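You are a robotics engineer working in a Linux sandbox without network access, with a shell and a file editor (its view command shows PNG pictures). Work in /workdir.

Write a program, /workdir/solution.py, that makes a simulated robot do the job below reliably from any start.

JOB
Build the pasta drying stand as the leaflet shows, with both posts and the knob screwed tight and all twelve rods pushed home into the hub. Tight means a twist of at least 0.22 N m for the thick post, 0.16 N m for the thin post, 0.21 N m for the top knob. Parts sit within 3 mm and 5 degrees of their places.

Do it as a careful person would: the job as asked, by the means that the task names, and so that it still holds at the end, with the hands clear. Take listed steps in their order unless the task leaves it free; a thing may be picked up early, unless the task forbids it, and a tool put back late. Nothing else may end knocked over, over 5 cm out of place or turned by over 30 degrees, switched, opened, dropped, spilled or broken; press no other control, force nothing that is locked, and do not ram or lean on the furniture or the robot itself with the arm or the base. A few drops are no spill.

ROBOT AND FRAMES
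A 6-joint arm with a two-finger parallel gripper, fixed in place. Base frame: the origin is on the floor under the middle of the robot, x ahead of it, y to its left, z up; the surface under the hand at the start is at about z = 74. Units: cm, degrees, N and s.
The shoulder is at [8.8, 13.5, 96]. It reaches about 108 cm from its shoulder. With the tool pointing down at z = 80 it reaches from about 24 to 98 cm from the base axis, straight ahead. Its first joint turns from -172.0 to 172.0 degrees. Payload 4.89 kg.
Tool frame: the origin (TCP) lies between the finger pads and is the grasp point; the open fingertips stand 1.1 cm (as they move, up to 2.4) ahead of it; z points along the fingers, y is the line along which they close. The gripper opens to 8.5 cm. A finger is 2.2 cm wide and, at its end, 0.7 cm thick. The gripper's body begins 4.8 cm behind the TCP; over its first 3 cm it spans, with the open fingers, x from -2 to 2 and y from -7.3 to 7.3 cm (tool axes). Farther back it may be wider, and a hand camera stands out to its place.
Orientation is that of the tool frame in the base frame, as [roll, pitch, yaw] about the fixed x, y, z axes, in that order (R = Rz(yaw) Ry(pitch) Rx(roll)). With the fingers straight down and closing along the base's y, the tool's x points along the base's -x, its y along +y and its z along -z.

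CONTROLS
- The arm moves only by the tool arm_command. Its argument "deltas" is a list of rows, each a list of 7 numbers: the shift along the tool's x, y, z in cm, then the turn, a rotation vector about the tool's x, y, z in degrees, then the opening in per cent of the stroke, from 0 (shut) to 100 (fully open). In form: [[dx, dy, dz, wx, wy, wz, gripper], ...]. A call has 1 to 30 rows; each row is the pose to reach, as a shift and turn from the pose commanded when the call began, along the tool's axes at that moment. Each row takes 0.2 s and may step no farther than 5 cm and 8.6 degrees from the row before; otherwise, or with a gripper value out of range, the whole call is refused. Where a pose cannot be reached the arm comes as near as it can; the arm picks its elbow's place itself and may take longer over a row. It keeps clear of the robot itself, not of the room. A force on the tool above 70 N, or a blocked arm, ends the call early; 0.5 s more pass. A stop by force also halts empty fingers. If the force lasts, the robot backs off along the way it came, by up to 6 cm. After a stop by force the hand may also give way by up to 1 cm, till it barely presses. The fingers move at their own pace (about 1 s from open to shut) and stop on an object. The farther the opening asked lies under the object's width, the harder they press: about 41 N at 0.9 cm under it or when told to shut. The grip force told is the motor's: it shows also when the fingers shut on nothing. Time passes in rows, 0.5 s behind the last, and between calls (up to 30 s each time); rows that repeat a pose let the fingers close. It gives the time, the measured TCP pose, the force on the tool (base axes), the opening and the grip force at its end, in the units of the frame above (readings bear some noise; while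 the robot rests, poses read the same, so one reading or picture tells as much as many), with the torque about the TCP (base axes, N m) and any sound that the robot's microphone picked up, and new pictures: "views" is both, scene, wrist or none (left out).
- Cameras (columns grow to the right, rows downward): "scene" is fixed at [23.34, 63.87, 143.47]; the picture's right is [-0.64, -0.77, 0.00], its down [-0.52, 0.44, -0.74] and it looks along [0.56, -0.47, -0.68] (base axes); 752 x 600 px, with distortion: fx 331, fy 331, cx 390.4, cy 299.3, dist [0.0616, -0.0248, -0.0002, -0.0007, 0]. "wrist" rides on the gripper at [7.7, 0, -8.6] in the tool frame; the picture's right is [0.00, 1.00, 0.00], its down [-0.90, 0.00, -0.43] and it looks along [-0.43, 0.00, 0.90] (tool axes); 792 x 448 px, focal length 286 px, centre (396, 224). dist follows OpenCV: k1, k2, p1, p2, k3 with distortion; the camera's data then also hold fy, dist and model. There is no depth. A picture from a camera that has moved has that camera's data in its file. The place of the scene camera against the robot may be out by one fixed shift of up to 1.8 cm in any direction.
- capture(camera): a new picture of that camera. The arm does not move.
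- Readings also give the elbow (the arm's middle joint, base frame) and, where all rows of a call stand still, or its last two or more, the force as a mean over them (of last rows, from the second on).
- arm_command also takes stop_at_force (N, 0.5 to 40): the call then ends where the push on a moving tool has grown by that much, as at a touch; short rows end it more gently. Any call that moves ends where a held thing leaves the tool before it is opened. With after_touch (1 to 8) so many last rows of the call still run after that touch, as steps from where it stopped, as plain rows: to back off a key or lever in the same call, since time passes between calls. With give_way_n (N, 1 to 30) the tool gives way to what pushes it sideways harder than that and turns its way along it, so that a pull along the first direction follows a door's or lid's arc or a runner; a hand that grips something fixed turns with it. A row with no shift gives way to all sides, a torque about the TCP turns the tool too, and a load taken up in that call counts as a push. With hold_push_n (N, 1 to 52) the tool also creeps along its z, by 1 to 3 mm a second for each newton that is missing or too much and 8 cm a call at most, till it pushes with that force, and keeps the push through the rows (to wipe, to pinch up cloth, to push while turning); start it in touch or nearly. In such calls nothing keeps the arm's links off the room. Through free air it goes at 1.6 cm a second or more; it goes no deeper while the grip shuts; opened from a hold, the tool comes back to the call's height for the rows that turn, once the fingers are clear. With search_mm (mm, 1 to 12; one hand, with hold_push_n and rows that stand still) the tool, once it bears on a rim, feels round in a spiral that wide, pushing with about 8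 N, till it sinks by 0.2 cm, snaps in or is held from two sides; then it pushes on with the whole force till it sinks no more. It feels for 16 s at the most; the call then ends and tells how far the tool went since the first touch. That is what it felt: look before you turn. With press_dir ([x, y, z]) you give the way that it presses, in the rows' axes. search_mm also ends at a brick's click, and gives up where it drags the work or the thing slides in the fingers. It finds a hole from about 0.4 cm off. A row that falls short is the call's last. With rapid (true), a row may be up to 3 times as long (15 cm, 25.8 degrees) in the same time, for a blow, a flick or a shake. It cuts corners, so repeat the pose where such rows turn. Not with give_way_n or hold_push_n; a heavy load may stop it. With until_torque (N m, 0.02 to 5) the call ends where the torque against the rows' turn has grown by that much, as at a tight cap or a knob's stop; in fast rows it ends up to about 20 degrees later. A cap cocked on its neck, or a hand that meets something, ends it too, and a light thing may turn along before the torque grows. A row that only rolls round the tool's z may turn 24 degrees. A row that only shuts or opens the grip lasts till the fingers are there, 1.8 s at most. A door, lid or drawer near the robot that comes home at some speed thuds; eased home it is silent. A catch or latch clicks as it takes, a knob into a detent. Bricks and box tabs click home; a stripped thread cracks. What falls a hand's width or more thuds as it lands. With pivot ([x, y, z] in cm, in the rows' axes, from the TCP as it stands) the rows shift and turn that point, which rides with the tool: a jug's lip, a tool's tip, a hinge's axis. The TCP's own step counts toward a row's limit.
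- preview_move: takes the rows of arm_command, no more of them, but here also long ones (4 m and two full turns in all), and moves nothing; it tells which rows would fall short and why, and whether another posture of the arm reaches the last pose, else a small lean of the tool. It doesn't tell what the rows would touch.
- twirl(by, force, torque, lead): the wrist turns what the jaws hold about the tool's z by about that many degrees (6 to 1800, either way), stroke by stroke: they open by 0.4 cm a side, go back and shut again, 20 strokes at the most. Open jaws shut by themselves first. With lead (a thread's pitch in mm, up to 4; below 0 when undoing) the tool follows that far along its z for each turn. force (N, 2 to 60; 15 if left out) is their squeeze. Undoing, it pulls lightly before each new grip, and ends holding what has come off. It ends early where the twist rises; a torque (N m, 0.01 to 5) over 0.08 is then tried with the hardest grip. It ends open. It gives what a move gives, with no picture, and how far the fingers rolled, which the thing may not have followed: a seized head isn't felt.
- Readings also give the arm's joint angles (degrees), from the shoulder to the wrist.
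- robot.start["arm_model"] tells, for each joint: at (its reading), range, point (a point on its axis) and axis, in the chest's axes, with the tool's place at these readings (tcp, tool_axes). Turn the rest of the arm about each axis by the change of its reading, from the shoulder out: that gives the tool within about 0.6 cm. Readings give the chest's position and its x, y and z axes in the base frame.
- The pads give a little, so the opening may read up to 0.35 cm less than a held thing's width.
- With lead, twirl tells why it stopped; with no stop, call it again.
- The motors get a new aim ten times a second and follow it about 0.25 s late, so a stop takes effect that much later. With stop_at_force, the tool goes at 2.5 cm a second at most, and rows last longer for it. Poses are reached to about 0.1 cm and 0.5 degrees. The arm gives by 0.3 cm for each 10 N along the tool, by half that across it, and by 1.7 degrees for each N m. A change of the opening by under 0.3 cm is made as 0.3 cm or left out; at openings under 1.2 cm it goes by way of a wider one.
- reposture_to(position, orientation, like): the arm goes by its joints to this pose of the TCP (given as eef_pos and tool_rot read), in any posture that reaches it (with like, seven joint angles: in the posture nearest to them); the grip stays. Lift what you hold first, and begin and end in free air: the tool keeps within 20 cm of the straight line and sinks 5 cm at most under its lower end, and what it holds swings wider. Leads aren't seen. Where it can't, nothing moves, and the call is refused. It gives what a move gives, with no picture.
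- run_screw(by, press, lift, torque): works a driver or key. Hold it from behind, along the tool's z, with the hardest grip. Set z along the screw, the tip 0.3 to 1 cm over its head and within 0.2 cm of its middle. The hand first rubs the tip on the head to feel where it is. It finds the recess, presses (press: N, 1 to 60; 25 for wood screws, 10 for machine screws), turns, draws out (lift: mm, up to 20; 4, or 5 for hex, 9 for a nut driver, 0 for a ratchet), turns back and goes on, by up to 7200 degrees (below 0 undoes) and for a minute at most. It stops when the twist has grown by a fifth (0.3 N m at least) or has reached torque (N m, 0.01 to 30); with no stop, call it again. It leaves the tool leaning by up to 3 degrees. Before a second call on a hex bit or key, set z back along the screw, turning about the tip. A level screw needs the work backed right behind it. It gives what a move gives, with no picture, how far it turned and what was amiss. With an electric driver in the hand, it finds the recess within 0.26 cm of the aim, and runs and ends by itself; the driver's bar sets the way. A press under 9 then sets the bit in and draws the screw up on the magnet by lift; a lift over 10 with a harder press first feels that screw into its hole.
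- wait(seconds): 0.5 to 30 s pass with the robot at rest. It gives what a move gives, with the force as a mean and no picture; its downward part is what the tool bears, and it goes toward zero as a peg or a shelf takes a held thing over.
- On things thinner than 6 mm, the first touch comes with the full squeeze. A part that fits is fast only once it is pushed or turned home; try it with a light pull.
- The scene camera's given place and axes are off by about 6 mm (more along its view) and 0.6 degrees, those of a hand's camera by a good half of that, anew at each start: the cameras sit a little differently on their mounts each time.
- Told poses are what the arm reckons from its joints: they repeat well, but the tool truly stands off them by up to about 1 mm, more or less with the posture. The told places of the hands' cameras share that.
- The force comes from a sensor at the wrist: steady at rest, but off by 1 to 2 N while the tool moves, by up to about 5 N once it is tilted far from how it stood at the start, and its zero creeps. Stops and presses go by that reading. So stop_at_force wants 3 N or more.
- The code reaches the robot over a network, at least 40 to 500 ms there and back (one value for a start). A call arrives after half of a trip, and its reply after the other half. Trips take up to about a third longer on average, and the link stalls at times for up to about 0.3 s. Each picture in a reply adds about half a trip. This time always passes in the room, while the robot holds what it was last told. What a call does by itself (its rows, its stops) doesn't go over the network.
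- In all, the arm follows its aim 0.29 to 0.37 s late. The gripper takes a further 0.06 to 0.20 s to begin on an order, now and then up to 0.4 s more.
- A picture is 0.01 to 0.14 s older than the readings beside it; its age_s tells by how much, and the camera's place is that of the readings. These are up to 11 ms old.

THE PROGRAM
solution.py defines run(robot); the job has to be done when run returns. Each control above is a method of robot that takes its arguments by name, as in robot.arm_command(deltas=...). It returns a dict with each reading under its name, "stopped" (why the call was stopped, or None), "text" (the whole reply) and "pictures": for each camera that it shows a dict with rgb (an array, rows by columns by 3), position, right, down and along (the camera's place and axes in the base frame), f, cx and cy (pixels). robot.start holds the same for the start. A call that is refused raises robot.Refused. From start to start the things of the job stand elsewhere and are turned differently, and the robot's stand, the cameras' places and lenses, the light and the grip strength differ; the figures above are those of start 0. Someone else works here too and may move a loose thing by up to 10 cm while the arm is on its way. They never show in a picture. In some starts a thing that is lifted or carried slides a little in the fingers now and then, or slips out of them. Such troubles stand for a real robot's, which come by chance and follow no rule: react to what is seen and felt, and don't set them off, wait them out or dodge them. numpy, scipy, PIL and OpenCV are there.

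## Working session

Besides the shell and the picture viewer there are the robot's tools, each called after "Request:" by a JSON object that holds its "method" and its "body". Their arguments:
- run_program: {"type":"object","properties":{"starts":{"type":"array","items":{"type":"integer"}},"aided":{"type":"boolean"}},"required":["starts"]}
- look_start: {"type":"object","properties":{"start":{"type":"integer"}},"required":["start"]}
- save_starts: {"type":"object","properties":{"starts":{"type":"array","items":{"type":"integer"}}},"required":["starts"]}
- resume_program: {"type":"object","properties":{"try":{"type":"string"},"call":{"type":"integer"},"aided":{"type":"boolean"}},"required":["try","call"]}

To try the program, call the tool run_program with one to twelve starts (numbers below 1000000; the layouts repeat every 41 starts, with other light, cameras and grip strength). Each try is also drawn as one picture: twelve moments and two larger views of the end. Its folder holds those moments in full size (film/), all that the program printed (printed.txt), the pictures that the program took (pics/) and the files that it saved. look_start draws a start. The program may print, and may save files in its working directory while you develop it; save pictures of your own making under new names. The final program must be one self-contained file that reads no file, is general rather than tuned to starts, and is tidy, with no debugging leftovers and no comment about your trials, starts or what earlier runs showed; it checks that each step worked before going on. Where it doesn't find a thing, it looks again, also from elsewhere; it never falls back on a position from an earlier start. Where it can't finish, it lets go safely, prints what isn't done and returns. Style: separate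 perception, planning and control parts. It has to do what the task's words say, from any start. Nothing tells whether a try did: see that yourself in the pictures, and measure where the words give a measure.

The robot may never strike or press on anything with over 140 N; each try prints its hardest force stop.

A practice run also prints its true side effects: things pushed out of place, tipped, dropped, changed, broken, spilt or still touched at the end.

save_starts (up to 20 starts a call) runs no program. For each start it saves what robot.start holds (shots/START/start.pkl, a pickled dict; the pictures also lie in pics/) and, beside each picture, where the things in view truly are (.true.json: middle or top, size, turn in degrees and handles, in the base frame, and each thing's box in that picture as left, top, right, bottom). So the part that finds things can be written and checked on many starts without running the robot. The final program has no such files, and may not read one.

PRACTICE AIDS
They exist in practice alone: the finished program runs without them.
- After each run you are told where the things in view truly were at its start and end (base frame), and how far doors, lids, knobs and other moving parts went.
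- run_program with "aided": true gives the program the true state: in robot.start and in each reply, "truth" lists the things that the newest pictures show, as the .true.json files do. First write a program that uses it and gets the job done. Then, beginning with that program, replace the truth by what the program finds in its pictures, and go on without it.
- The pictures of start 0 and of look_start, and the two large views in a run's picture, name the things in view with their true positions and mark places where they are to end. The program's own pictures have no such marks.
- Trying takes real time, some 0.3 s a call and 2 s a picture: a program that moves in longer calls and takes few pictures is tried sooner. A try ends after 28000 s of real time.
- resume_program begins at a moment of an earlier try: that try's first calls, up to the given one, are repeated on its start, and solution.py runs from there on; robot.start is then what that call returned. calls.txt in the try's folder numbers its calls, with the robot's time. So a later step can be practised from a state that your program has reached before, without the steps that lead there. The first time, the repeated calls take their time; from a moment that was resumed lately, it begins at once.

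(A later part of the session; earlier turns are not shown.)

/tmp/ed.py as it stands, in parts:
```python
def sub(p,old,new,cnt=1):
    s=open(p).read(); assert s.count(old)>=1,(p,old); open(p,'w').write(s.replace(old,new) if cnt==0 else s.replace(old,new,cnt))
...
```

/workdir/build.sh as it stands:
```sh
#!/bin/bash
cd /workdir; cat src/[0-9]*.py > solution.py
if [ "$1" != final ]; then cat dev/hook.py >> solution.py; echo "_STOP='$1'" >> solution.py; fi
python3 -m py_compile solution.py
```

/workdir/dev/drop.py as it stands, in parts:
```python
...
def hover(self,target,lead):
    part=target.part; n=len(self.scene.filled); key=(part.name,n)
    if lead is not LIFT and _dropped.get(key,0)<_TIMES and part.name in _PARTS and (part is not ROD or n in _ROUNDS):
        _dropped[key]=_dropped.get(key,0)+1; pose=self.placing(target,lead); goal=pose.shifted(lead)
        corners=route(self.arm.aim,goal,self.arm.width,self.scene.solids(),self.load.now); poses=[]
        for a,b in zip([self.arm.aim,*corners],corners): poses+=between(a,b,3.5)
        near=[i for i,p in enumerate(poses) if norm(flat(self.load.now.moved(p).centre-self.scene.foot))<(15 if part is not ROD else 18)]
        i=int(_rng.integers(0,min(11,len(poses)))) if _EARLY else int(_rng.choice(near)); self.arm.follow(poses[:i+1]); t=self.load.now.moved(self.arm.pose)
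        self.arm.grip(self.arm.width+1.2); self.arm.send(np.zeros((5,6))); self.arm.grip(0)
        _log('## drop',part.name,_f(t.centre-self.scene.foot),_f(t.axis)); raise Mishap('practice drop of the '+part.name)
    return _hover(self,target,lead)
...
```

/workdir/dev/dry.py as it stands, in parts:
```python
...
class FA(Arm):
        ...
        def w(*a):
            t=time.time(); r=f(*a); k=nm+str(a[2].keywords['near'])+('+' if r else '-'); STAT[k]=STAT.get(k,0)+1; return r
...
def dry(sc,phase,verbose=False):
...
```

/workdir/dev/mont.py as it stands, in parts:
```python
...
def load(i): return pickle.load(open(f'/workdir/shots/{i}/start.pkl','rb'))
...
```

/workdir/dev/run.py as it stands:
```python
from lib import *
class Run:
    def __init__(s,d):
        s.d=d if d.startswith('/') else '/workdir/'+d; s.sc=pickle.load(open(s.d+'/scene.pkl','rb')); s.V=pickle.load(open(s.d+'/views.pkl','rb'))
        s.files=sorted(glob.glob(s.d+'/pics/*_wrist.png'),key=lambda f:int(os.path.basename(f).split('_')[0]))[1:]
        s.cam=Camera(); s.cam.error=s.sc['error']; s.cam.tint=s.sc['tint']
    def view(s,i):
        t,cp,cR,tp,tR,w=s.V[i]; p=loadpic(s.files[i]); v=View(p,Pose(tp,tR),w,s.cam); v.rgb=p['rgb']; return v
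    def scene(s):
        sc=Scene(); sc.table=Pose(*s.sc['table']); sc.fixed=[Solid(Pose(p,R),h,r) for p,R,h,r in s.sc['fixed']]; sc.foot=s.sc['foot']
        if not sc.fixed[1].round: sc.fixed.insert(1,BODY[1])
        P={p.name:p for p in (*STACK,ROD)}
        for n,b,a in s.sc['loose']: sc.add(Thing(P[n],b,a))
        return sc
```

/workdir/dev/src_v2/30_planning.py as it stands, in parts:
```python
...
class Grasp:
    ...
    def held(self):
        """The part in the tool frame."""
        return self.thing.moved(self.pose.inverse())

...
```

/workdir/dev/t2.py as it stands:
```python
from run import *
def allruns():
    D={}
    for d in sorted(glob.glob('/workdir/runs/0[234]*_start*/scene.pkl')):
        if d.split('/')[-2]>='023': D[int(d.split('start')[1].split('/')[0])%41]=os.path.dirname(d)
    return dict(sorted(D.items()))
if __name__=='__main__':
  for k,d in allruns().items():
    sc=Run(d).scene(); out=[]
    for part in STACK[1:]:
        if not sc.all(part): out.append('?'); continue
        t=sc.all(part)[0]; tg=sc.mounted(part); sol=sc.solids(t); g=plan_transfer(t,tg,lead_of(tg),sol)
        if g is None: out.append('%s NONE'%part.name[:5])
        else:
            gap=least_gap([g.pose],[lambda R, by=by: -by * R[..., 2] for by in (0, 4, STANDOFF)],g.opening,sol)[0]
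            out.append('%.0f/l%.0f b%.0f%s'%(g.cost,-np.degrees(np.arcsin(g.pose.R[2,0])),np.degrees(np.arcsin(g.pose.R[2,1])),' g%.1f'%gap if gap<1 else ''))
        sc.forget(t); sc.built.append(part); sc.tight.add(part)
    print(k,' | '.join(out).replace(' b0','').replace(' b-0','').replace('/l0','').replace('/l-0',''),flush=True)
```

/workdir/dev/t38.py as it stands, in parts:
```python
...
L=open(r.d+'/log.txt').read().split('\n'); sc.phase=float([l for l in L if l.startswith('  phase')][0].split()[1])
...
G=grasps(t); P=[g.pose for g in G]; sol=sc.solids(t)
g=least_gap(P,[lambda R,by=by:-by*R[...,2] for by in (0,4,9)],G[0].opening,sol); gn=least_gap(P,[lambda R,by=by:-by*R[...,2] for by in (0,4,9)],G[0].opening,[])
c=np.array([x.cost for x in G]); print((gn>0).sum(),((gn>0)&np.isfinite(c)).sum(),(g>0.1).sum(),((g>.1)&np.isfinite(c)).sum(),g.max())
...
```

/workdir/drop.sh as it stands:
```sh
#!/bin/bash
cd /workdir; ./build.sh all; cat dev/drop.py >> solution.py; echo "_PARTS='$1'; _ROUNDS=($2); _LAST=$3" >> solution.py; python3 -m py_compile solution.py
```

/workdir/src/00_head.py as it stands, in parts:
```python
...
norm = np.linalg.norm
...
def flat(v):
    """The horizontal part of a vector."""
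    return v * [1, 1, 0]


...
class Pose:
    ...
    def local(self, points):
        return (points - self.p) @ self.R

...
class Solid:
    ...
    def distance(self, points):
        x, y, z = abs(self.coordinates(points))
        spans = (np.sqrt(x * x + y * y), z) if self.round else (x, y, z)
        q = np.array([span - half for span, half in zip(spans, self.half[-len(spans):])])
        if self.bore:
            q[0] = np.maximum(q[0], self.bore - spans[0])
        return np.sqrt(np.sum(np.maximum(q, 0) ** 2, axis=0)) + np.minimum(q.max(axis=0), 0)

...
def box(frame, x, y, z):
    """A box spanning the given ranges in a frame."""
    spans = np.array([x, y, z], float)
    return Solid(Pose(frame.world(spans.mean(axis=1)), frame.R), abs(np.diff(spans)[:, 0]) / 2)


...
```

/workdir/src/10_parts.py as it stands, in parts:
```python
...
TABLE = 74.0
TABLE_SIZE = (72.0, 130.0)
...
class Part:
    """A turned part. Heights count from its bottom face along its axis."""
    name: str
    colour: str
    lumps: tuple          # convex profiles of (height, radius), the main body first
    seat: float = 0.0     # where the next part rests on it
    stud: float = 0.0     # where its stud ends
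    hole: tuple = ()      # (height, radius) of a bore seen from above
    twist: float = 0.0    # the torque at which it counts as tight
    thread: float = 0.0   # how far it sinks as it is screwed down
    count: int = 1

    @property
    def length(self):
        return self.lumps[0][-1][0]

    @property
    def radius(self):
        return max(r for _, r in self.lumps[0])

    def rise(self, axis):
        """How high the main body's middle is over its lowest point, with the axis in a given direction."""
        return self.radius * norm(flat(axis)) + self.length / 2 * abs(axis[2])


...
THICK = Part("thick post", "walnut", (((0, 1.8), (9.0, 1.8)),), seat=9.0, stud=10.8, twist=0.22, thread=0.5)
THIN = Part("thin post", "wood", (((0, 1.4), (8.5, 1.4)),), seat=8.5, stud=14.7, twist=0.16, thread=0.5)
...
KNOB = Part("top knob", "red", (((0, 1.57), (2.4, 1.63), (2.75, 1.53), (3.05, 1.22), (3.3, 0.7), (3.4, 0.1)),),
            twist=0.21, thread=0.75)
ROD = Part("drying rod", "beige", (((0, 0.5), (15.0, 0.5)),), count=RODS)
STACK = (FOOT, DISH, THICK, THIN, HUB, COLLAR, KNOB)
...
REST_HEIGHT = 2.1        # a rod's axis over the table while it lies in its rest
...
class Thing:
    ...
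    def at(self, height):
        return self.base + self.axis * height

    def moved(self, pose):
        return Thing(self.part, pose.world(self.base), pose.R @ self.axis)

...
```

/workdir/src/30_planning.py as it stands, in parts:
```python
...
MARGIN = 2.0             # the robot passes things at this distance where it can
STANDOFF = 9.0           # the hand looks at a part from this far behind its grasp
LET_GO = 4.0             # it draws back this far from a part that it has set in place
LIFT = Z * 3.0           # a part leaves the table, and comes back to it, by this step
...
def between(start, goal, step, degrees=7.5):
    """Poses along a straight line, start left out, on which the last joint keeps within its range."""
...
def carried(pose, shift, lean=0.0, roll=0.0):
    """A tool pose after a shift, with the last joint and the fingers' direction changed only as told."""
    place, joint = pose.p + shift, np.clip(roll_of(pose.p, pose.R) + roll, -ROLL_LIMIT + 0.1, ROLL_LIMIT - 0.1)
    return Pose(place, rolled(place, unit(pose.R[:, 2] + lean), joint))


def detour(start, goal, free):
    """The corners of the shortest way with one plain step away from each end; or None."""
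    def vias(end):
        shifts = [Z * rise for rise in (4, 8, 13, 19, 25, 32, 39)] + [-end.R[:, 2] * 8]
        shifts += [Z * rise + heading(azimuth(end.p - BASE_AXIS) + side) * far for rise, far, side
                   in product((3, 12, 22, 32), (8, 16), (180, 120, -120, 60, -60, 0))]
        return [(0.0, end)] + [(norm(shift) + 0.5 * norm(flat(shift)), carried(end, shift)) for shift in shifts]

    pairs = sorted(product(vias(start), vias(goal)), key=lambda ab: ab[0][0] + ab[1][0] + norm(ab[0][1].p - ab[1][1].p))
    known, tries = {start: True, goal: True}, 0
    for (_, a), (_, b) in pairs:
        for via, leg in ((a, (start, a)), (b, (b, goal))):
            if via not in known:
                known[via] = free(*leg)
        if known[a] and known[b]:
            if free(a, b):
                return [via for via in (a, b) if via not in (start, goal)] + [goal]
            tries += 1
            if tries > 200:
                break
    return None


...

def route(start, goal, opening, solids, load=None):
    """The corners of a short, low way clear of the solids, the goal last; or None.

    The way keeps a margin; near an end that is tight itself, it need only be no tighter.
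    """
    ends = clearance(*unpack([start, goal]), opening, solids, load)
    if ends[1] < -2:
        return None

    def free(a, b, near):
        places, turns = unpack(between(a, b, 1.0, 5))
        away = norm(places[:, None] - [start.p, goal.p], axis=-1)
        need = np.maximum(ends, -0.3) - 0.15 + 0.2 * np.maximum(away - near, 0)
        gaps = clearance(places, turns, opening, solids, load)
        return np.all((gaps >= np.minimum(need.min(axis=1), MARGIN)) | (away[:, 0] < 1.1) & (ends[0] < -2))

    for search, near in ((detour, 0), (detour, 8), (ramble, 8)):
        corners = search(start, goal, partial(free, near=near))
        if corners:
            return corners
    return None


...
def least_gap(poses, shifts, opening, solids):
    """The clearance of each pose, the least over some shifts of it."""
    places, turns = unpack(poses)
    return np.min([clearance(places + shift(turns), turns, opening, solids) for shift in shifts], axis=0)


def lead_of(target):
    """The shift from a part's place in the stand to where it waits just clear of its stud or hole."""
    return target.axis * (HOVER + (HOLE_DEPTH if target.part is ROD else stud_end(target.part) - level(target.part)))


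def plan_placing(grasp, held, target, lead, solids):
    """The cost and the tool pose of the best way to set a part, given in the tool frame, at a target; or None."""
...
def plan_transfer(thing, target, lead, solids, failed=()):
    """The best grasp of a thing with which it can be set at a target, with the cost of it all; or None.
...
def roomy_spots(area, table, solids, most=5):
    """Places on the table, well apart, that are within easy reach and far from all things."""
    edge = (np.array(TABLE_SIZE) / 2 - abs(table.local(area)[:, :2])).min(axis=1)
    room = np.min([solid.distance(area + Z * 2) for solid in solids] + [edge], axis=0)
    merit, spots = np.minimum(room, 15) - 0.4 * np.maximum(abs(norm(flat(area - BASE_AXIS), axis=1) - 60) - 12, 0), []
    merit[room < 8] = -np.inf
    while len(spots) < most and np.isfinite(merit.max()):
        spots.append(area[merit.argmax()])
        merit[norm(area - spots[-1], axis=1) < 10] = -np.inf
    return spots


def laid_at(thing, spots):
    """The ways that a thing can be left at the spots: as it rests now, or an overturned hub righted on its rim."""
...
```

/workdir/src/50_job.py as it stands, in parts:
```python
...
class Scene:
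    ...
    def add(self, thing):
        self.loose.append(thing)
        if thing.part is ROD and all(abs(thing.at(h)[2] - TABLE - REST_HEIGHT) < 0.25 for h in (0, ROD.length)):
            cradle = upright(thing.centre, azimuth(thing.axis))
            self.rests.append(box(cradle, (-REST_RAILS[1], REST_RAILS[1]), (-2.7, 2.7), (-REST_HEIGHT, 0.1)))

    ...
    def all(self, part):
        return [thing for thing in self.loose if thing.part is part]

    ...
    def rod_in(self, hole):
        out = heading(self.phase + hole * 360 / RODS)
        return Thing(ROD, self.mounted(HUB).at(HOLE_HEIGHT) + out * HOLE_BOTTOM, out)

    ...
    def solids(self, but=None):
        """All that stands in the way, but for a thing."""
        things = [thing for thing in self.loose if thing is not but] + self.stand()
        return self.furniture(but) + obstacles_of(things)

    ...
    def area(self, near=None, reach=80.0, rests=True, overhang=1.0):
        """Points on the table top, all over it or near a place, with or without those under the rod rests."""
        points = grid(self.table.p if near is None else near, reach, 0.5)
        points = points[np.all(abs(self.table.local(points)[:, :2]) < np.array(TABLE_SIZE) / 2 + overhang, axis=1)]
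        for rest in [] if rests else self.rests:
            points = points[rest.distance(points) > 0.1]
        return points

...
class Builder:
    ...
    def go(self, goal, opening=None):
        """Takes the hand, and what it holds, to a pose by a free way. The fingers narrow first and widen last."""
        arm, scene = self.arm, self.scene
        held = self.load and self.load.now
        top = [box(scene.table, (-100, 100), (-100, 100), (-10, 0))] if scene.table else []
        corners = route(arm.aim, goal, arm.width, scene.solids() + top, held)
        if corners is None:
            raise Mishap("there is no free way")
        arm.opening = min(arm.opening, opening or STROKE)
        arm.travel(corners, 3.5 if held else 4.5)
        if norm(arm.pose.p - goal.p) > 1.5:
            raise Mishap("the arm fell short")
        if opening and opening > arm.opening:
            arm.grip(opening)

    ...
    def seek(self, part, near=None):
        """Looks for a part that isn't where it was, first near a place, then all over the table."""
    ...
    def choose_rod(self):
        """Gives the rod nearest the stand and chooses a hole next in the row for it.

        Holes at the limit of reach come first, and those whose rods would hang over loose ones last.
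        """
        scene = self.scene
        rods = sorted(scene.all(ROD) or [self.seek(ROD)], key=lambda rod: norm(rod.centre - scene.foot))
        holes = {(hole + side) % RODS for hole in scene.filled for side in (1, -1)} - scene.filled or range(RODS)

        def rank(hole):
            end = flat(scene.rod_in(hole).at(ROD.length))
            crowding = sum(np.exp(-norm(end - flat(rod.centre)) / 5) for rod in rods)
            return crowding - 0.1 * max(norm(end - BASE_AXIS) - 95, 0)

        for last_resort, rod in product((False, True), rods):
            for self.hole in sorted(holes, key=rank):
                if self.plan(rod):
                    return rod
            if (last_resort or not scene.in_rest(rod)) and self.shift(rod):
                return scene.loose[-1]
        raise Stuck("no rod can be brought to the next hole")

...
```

View /workdir/dev/o.png

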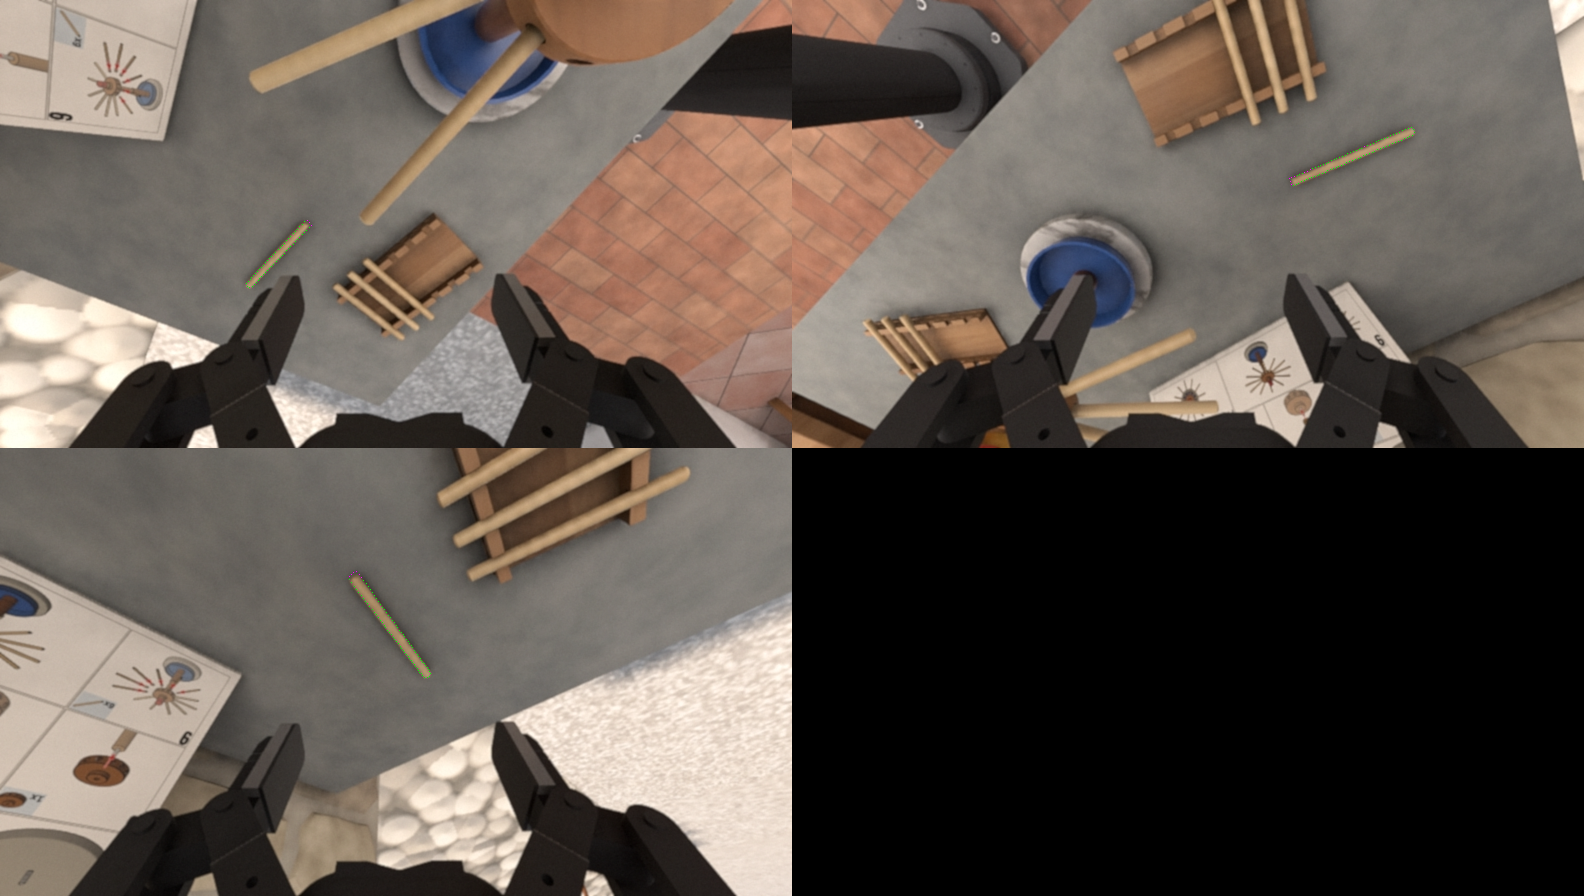

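```bash
cd /workdir/dev && cat >> t38.py <<'E'
print()
r=Run('runs/050_start38'); sc=r.scene(); sc.loose=[t]; sc.built=list(STACK); sc.tight={THICK,THIN,KNOB}; sc.phase=float([l for l in L if l.startswith('  phase')][0].split()[1])
hole=min(range(12),key=lambda h:norm(sc.rod_in(h).centre-[59.4,-10.5,95.1])); sc.filled=set(range(12))-{hole}; T=sc.rod_in(hole)
sol=sc.solids(t); g=least_gap(P,[lambda R,by=by:-by*R[...,2] for by in (0,4,9)],G[0].opening,sol)
for i in np.where((g>.1)&np.isfinite(c))[0][:30]: print(G[i].held.base.round(1),G[i].held.axis.round(2),round(c[i],1),g[i].round(1),plan_placing(G[i],G[i].held,T,lead_of(T),sol) is not None)
spots=sc.roomy_spots(t); print(spots)
for place in laid_at(t,spots)[:12]:
    on=plan_transfer(place,T,lead_of(T),sol); th=plan_transfer(t,place,LIFT,sol); print(place.centre,place.axis,on and round(on.cost),th and round(th.cost))
print(plan_transfer(t,T,lead_of(T),sol) is not None)
print(L[-40:])
E
python3 t38.py | tail -46 | cut -c1-3000
```

```text
table local [-6.24 34.12  0.5 ] [-2.58 48.66  0.5 ] R 85.89127316460228 98.83875207040357
[13 13 50] [72.89 79.29 85.84]
[ 4.5  4.5 90. ] [ 99.3  106.18 113.13]
[ 25. 165. 112.] [42.24 40.41 38.58]
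[ 1.5  21.   15.05] [19.98 20.05 22.75]
[ 2.25 21.   13.25] [34.75 34.01 34.9 ]
396 132 92 26 4.894502432154653
[-25.79   6.67   0.  ] [-42.74   9.21   0.  ]
114 35.0; 46 22.0; 48 18.0; 50 23.0; 51 20.0; 53 29.0; 55 30.0; 59 33.0; 64 20.0; 65 29.0; 67 29.0; 68 17.0; 10 20.0; 14 30.0; 18 32.0; 23 20.0; 29 15.0; 31 28.0; 34 24.0; 7 17.0; 102 21.0; 104 24.0; 110 29.0; 112 16.0; 80 27.0; 84 19.0; 87 22.0; 93 23.0; 95 10.0; 96 30.0; 98 27.0; 99 29.0; 10 20.0; 14 30.0; 23 20.0; 29 15.0; 3 30.0; 34 23.0; 1 29.0; 10 20.0; 14 30.0; 21 13.0; 26 29.0; 33 24.0; 37 17.0; 6 13.0; 1 29.0; 10 20.0; 17 30.0; 26 29.0; 30 16.0; 33 24.0; 5 22.0; 6 13.0; 11 22.0; 13 10.0; 19 18.0; 2 20.0; 22 23.0; 28 29.0; 4 30.0; 7 17.0; 13 10.0; 28 29.0; 13 10.0; 21 13.0; 24 28.0; 29 15.0; 33 24.0; 36 14.0; 38 23.0; 5 22.0; 
[array([ 36.71, -64.63,  74.  ]), array([ 46.71, -58.63,  74.  ]), array([ 55.21, -53.13,  74.  ]), array([ 26.71, -57.63,  74.  ]), array([ 64.21, -41.63,  74.  ])]
[ 36.71 -64.63  74.5 ] [1. 0. 0.] 11 None
[ 36.71 -64.63  74.5 ] [0.5  0.87 0.  ] 10 None
[ 36.71 -64.63  74.5 ] [-0.5   0.87  0.  ] 10 None
[ 36.71 -64.63  74.5 ] [-1.  0.  0.] 11 None
[ 36.71 -64.63  74.5 ] [-0.5  -0.87  0.  ] 10 None
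[ 36.71 -64.63  74.5 ] [ 0.5  -0.87  0.  ] 10 None
[ 46.71 -58.63  74.5 ] [1. 0. 0.] 11 None
[ 46.71 -58.63  74.5 ] [0.5  0.87 0.  ] 10 None
[ 46.71 -58.63  74.5 ] [-0.5   0.87  0.  ] 10 None
[ 46.71 -58.63  74.5 ] [-1.  0.  0.] 11 None
[ 46.71 -58.63  74.5 ] [-0.5  -0.87  0.  ] 10 None
[ 46.71 -58.63  74.5 ] [ 0.5  -0.87  0.  ] 10 None
False
['  fit fit_loose drying rod [76.54,8.97,76.43] d [-0.03,0.15,0.] ang 0.0 sup 0.85', '  loose resight drying rod [75.94,9.79,76.34] d [0.07,0.,0.] ang 0.1 sup 0.96 agr 0.78', ' c563 t1604 take/travel 2 [78.44,10.05,84.59] e [0.01,-0.02,-0.03] er [0.1,0.1,0.2] q7 57 F [-1.2,-0.1,0.6] Tz 0.03 w 2.24 0.0  ', ' c564 t1608 take/feel 16 [76.99,9.,77.85] e [0.04,-0.04,-0.] er [0.1,0.1,0.2] q7 56 F [-0.6,0.3,0.2] Tz 0.03 w 2.24 0.2  ', ' look 200', '  fit fit_loose drying rod [75.93,9.78,76.35] d [-0.01,-0.01,0.] ang 0.0 sup 0.87', '  fit fit_loose drying rod [75.84,9.87,76.27] d [0.59,-0.89,0.01] ang 0.0 sup 0.85', '  fit fit_loose drying rod [76.55,8.92,76.43] d [-0.09,0.1,0.] ang 0.0 sup 0.76', '  loose take drying rod [75.93,9.78,76.35] d [-0.01,-0.01,0.] ang 0.0 sup 0.87 agr 0.73', ' c565 t1610 take/grip 2 [76.98,9.01,77.84] e [0.03,-0.03,-0.01] er [-0.2,-0.2,-0.1] q7 56 F [-0.6,-0.4,0.3] Tz 0.03 w 0.95 34.8  ', ' look 201', '  fit take drying rod [75.98,9.82,76.35] d [0.05,0.04,0.] ang 0.1 sup 0.86', '  fit fit_held drying rod [75.99,9.82,76.39] d [0.01,-0.,0.04] ang 1.9 sup 0.90', ' c566 t1611 pick/travel 3 [77.,9.,80.82] e [0.05,-0.04,-0.03] er [-0.2,-0.2,-0.1] q7 56 F [-1.,0.1,-0.3] Tz 0.01 w 0.95 35.0  ', '>> insert_rod', ' c567 t1616 go/travel 17 [54.01,-13.92,96.73] e [-0.,-0.03,0.] er [0.,-0.1,0.] q7 -12 F [-0.7,0.,0.] Tz -0.02 w 0.95 34.8  ', ' look 202', '>> check_load ', '  load [-6.24,0.04,1.05] [1.,-0.,0.06] agr 0.73 0.93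 slid 0.00', '  fit stand_in_place flour dish [65.3,-18.68,77.4] d [-0.03,0.01,0.] ang 0.0 sup 0.86', '  hole -0.02', '  fit fit_held drying rod [52.88,-13.2,95.24] d [0.,-0.03,-0.06] ang 0.3 sup 0.84', ' c568 t1617 insert_rod/travel 2 [54.87,-14.2,96.74] e [0.01,-0.,0.01] er [-0.,-0.1,0.1] q7 -11 F [-0.7,-0.2,0.1] Tz -0.02 w 0.95 34.7  ', ' c569 t1624 ease/feel 29 [56.16,-14.77,96.75] e [0.02,-0.,0.02] er [-0.,-0.1,0.1] q7 -11 F [-0.9,-0.4,0.3] Tz -0.03 w 0.95 35.0  ', ' c570 t1629 ease/feel 27 [57.3,-15.28,96.74] e [0.,0.,0.] er [0.,0.,0.] q7 -11 F [-1.9,0.3,0.6] Tz -0.04 w 0.95 34.7 stopped in row 25: the force on the tool changed ', ' c571 t1630 push_home/bear 3 [57.3,-15.28,96.74] e [-0.05,0.02,0.] er [0.1,-0.,0.1] q7 -11 F [-1.,0.4,0.5] Tz -0.03 w 0.95 35.0  ', ' c572 t1632 push_home/bear 3 [57.32,-15.27,96.74] e [-0.07,0.05,0.] er [0.1,-0.,0.1] q7 -11 F [-4.2,-0.1,1.2] Tz -0.06 w 0.95 35.0  ', '  push az 156 bank 7 front 1 True [-0.05,-0.02,0.01]', ' c573 t1633 release/grip 2 [57.44,-15.37,96.76] e [0.05,-0.05,0.02] er [0.1,-0.,0.1] q7 -11 F [-1.,0.,0.6] Tz -0.05 w 2.2 0.1  ', ' c574 t1634 release/travel 3 [57.39,-15.92,100.68] e [-0.02,0.02,-0.01] er [0.1,-0.,0.1] q7 -11 F [-0.8,-0.1,0.2] Tz -0.06 w 2.24 0.0  ', '>> shift drying rod', '>> shift drying rod', '## GAVE UP no rod can be brought to the next hole', ' c575 t1651 draw_back/travel 4 [57.46,-16.63,105.62] e [0.03,0.07,-0.01] er [0.1,-0.,0.1] q7 -12 F [-1.,-0.2,0.2] Tz -0.08 w 2.24 0.0  ', '>> withdraw', ' c576 t1652 draw_back/travel 4 [57.49,-17.49,110.58
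```

```bash
cd /workdir/dev && cat dry.py; grep -n "def allruns" -A12 t2.py; nproc; ls -d ../runs/*/scene.pkl | wc -l
```

```text
"""planning-only dry run of the whole job on recorded scenes"""
import sys; from run import *
import lib
G=lib.__dict__
class FakeRobot:
    class Refused(Exception): pass
    start=dict(eef_pos=[55,0,116],tool_rot=[180,0,180],grip_width=8.5)
class FA(Arm):
    def __init__(s): s.robot=FakeRobot; s.aim=overview(-20,55); s.opening=8.5; s.w=8.5; s.rows=0; s.b=None
    pose=property(lambda s:s.aim); width=property(lambda s:s.b.load.grasp.width if s.b.load else max(s.opening,0)); roll=property(lambda s:float(roll_of(s.aim.p,s.aim.R)))
    def send(s,rows,**o):
        s.rows+=len(rows); s.aim=s.aim@small_motion(np.array(rows[-1],float)); return True
    reply=dict(stopped=None)
    def look(s):
        v=View.__new__(View); v.hand=[]; v.tool=s.aim; return v
STAT={}
for nm in('detour','ramble'):
    def mk(nm,f):
        def w(*a):
            t=time.time(); r=f(*a); k=nm+str(a[2].keywords['near'])+('+' if r else '-'); STAT[k]=STAT.get(k,0)+1; return r
        return w
    G[nm]=mk(nm,G[nm])
def dry(sc,phase,verbose=False):
    b=Builder.__new__(Builder); b.scene=sc; b.arm=a=FA(); a.b=b; b.load=None; b.hole=None; b.failed=[]; notes=[]
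    def take(t,pl=None):
        g=b.plan(t,pl)
        if g is None: raise Stuck('no grasp '+t.part.name)
        if pl: notes.append('shift %s %s>%s c%.0f l%.0f b%.0f'%(t.part.name,t.centre[:2].round(0),pl.centre[:2].round(0),g.cost,-np.degrees(np.arcsin(g.pose.R[2,0])),np.degrees(np.arcsin(g.pose.R[2,1]))))
        elif g.cost>(36 if t.lying else 20): notes.append('%s c%.0f'%(t.part.name,g.cost))
        b.go(backed_off(g.pose,STANDOFF),g.opening); a.aim=g.pose; sc.forget(t); b.load=Load(g,g.held,g.held,1,g.held); a.opening=0
    b.take=take; pick=b.pick
    def place():
        t=b.target(b.load.now.part); p=b.hover(t,lead_of(t)); a.aim=p; b.release(); return p
    step=''
    try:
        for part in STACK[1:]:
            if part is THICK:
                for q in STACK[2:]:
                    step='handy '+q.name
                    if sc.all(q): b.make_handy(q)
            if not sc.all(part): notes.append('no '+part.name); sc.built.append(part); continue
            step=part.name; b.make_handy(part); pick(sc.all(part)[0]); place(); sc.built.append(part)
            if part.twist:
                step+=' screw'; w=2*part.radius; p=sc.mounted(part).at(part.length+{THICK:.2,THIN:2.1,KNOB:-.6}[part]); st=Pose(p,rolled(p,-Z,np.array(-160.)))
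                bf=way_out(st,w+1.4,sc.solids())
                if bf is None: raise Stuck('no way in')
                if abs(bf.p[2]-p[2])<1: notes.append(part.name+' sideways')
                b.go(bf,w+1.4); a.aim=Pose(p,rolled(p,-Z,np.array(np.random.uniform(-46,26)))); sc.tight.add(part)
                if way_out(a.aim,w+1.4,sc.solids()) is None: notes.append('no way out')
                b.draw_back()
            step=part.name+' inspect'; n=len(b.look_closely(sc.mounted(part).centre,18+1.5*part.radius,2,leans=(25,35,10),apart=30))
            if n<2: notes.append(step+' %d'%n)
        step='holes'; n=len(b.look_closely(sc.mounted(HUB).centre,22,2,leans=(30,40),apart=30)); sc.phase=phase
        if n<2: notes.append(step+' %d'%n)
        for i in range(len(sc.all(ROD))):
            step='rod %d'%i; pick(b.choose_rod()); ld=b.load; p=place(); sc.filled.add(b.hole)
            bank=np.degrees(np.arcsin(p.R[2,1]))
            if abs(bank)>3 or ld.now.axis[0]<0: notes.append('h%d b%.0f%s'%(b.hole,bank,'F'*int(ld.now.axis[0]<0)))
        step='final'; n=len(b.look_closely(sc.mounted(HUB).centre,30,3))
        if n<3: notes.append(step+' %d'%n)
        b.withdraw()
    except (Stuck,Mishap) as e: notes.append('FAILED at %s: %s'%(step,e))
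    return notes,a.rows
if __name__=='__main__':
    from t2 import allruns; A=allruns()
    for k in sys.argv[1:]:
        STAT.clear(); t0=time.time(); r=Run(A[int(k)]); n,rows=dry(r.scene(),np.random.uniform(-15,15)); print(k,'%.0fs'%(time.time()-t0),rows,{k:v for k,v in STAT.items() if k[0]=='r'} or '',*n,sep='; ',flush=True)
2:def allruns():
3-    D={}
4-    for d in sorted(glob.glob('/workdir/runs/0[234]*_start*/scene.pkl')):
5-        if d.split('/')[-2]>='023': D[int(d.split('start')[1].split('/')[0])%41]=os.path.dirname(d)
6-    return dict(sorted(D.items()))
7-if __name__=='__main__':
8-  for k,d in allruns().items():
9-    sc=Run(d).scene(); out=[]
10-    for part in STACK[1:]:
11-        if not sc.all(part): out.append('?'); continue
12-        t=sc.all(part)[0]; tg=sc.mounted(part); sol=sc.solids(t); g=plan_transfer(t,tg,lead_of(tg),sol)
13-        if g is None: out.append('%s NONE'%part.name[:5])
14-        else:
2
167
```

```bash
cd /workdir/dev && cat > edge.py <<'E'
from dry import *
from t2 import allruns
rec=[]
_go=Builder.go
def go(self,goal,opening=None):
    if self.load:
        tr=self.arm.travel; me=self
        def travel(corners,step=4.5):
            poses=[]
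            for a,b in zip([me.arm.aim,*corners],corners): poses+=between(a,b,step)+[b]
            c=np.array([me.load.now.moved(p).centre for p in poses]); e=(np.array(TABLE_SIZE)/2-abs(me.scene.table.local(c)[:,:2])).min(axis=1)
            rec.append((me.load.now.part.name,e,c[:,2]-TABLE)); return tr(corners,step)
        self.arm.travel=travel
        try: return _go(self,goal,opening)
        finally: del self.arm.travel
    return _go(self,goal,opening)
Builder.go=go
A=allruns(); out={}
for k in map(int,sys.argv[2:]):
    rec.clear(); t0=time.process_time(); n,rows=dry(Run(A[k]).scene(),(k*7)%30-15.); out[k]=(list(rec),n,rows,time.process_time()-t0)
pickle.dump(out,open(sys.argv[1],'wb'))
E
cat > edgesum.py <<'E'
import pickle,sys,numpy as np
O={}
for f in sys.argv[1:]: O.update(pickle.load(open(f,'rb')))
for name in ('drying rod','other'):
    E=[(e,h) for r,*_ in O.values() for n,e,h in r if (n=='drying rod')==(name=='drying rod')]
    e=np.concatenate([x[0] for x in E]); h=np.concatenate([x[1] for x in E]); w=np.concatenate([np.exp(-np.arange(len(x[0]))/10) for x in E])
    print(name,len(E),'rows %.1f'%(len(e)/len(E)),'off %.3f near5 %.3f near10 %.3f h %.1f'%((e<1).mean(),(e<5).mean(),(e<10).mean(),h.mean()),'| early: off %.3f near5 %.3f near10 %.3f h %.1f'%tuple(np.average(x,weights=w) for x in (e<1,e<5,e<10,h)))
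print({k:round(float(np.concatenate([x[1] for x in r]).__lt__(1).mean()),2) for k,(r,*_) in O.items() if np.concatenate([x[1] for x in r]).min()<1})
print('rows',np.mean([v[2] for v in O.values()]),'cpu',np.mean([v[3] for v in O.values()]),[(k,x) for k,v in O.items() for x in v[1] if 'FAIL' in x])
E
python3 -c "
from t2 import allruns; print(list(allruns()))"
export OMP_NUM_THREADS=1 OPENBLAS_NUM_THREADS=1
(python3 edge.py /tmp/e0a.pkl $(seq 0 2 38) & python3 edge.py /tmp/e0b.pkl $(seq 1 2 39); wait) 2>&1 | tail; python3 edgesum.py /tmp/e0a.pkl /tmp/e0b.pkl
```

```text
[0, 1, 2, 3, 4, 5, 6, 7, 8, 9, 10, 11, 12, 13, 14, 15, 16, 17, 18, 19, 20, 21, 22, 23, 24, 25, 26, 27, 28, 29, 30, 31, 32, 33, 34, 35, 36, 37, 38, 39]
drying rod 480 rows 22.3 off 0.028 near5 0.069 near10 0.186 h 20.0 | early: off 0.017 near5 0.050 near10 0.184 h 16.1
other 262 rows 18.5 off 0.000 near5 0.000 near10 0.018 h 16.1 | early: off 0.000 near5 0.000 near10 0.027 h 13.7
{0: 0.05, 2: 0.02, 6: 0.06, 8: 0.03, 10: 0.01, 30: 0.04, 36: 0.07, 7: 0.03, 9: 0.01, 13: 0.12, 15: 0.06, 19: 0.04, 21: 0.03, 27: 0.02, 29: 0.04, 35: 0.1, 37: 0.02, 39: 0.01}
rows 1133.025 cpu 26.4339670396 []
```

```bash
cd /workdir && python3 - <<'E'
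import sys; sys.path.insert(0,'dev')
from ed import *
P='src/30_planning.py'; J='src/50_job.py'
sub(P,'''STANDOFF = 9.0 ''','''VERGE = 9.0              # a held part keeps this far inside the table's edges where it can
STANDOFF = 9.0 ''')
sub(P,'''def detour(start, goal, free):
    """The corners of the shortest way with one plain step away from each end; or None."""
''','''def from_edge(table, points):
    """How far inside the table's edges the points are."""
    return (np.array(TABLE_SIZE) / 2 - abs(table.local(points)[..., :2])).min(axis=-1)


def detour(start, goal, free, toll):
    """The corners of the shortest way, tolls included, with one plain step away from each end; or None."""
''')
sub(P,'''        return [(0.0, end)] + [(norm(shift) + 0.5 * norm(flat(shift)), carried(end, shift)) for shift in shifts]
''','''        steps = [(0.0, end)] + [(norm(shift) + 0.5 * norm(flat(shift)), carried(end, shift)) for shift in shifts]
        return [(length + toll(via), via) for length, via in steps]
''')
sub(P,'''def route(start, goal, opening, solids, load=None):
    """The corners of a short, low way clear of the solids, the goal last; or None.

    The way keeps a margin; near an end that is tight itself, it need only be no tighter.
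    """
''','''def route(start, goal, opening, solids, table, load):
    """The corners of a short, low way clear of the solids and of the table, if known, the goal last; or None.

    The way keeps a margin; near an end that is tight itself, it need only be no tighter.
    """
    solids = solids + ([box(table, (-100, 100), (-100, 100), (-10, 0))] if table else [])
''')
sub(P,'''    for search, near in ((detour, 0), (detour, 8), (ramble, 8)):
''','''    def toll(pose):
        return 3 * max(VERGE - from_edge(table, load.moved(pose).centre), 0) if load else 0

    plain = partial(detour, toll=toll)
    for search, near in ((plain, 0), (plain, 8), (ramble, 8)):
''')
sub(P,'''    edge = (np.array(TABLE_SIZE) / 2 - abs(table.local(area)[:, :2])).min(axis=1)
    room = np.min([solid.distance(area + Z * 2) for solid in solids] + [edge], axis=0)
''','''    room = np.min([solid.distance(area + Z * 2) for solid in solids] + [from_edge(table, area)], axis=0)
''')
sub(J,'''        top = [box(scene.table, (-100, 100), (-100, 100), (-10, 0))] if scene.table else []
        corners = route(arm.aim, goal, arm.width, scene.solids() + top, held)
''','''        corners = route(arm.aim, goal, arm.width, scene.solids(), scene.table, held)
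''')
sub(J,'''        points = points[np.all(abs(self.table.local(points)[:, :2]) < np.array(TABLE_SIZE) / 2 + overhang, axis=1)]
''','''        points = points[from_edge(self.table, points) > -overhang]
''')
sub(J,'''        if thing.part is ROD and all(abs(thing.at(h)[2] - TABLE - REST_HEIGHT) < 0.25 for h in (0, ROD.length)):
''','''        if thing.cradled:
''')
sub('src/10_parts.py','''    @property
    def overturned(self):''','''    @property
    def cradled(self):
        """Whether this is a rod that lies level in the notches of a rest."""
        return self.part is ROD and all(abs(self.at(h)[2] - TABLE - REST_HEIGHT) < 0.25 for h in (0, ROD.length))

    @property
    def overturned(self):''')
sub(J,'''        """Gives the rod nearest the stand and chooses a hole next in the row for it.
''','''        """Gives a stray rod, else the one nearest the stand, and chooses a hole next in the row for it.
''')
sub(J,'''        rods = sorted(scene.all(ROD) or [self.seek(ROD)], key=lambda rod: norm(rod.centre - scene.foot))
''','''        rods = sorted(scene.all(ROD) or [self.seek(ROD)], key=lambda rod: (rod.cradled, norm(rod.centre - scene.foot)))
''')
sub('dev/drop.py',"self.scene.solids(),self.load.now)","self.scene.solids(),self.scene.table,self.load.now)")
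sub('dev/dry.py',"def w(*a):\n            t=time.time(); r=f(*a);","def w(*a,**kw):\n            t=time.time(); r=f(*a,**kw);")
E
cd dev; export OMP_NUM_THREADS=1 OPENBLAS_NUM_THREADS=1
(python3 edge.py /tmp/e1a.pkl $(seq 0 2 38) & python3 edge.py /tmp/e1b.pkl $(seq 1 2 39); wait) 2>&1 | tail; python3 edgesum.py /tmp/e1a.pkl /tmp/e1b.pkl
```

```text
drying rod 480 rows 22.5 off 0.018 near5 0.041 near10 0.139 h 20.4 | early: off 0.010 near5 0.027 near10 0.137 h 16.5
other 262 rows 18.5 off 0.000 near5 0.000 near10 0.015 h 16.1 | early: off 0.000 near5 0.000 near10 0.022 h 13.8
{0: 0.04, 2: 0.01, 6: 0.05, 8: 0.02, 10: 0.01, 30: 0.02, 36: 0.05, 7: 0.02, 13: 0.08, 15: 0.06, 19: 0.01, 21: 0.03, 27: 0.01, 29: 0.01, 35: 0.07, 37: 0.01}
rows 1136.075 cpu 27.892961851375002 []
```

```bash
cd /workdir && ./drop.sh 'flour dish,thick post,thin post,rod hub,brass collar,top knob' '99,' 0 && echo "_EARLY=True" >> solution.py && tail -2 solution.py
```

```text
_PARTS='flour dish,thick post,thin post,rod hub,brass collar,top knob'; _ROUNDS=(99,); _LAST=0
_EARLY=True
```

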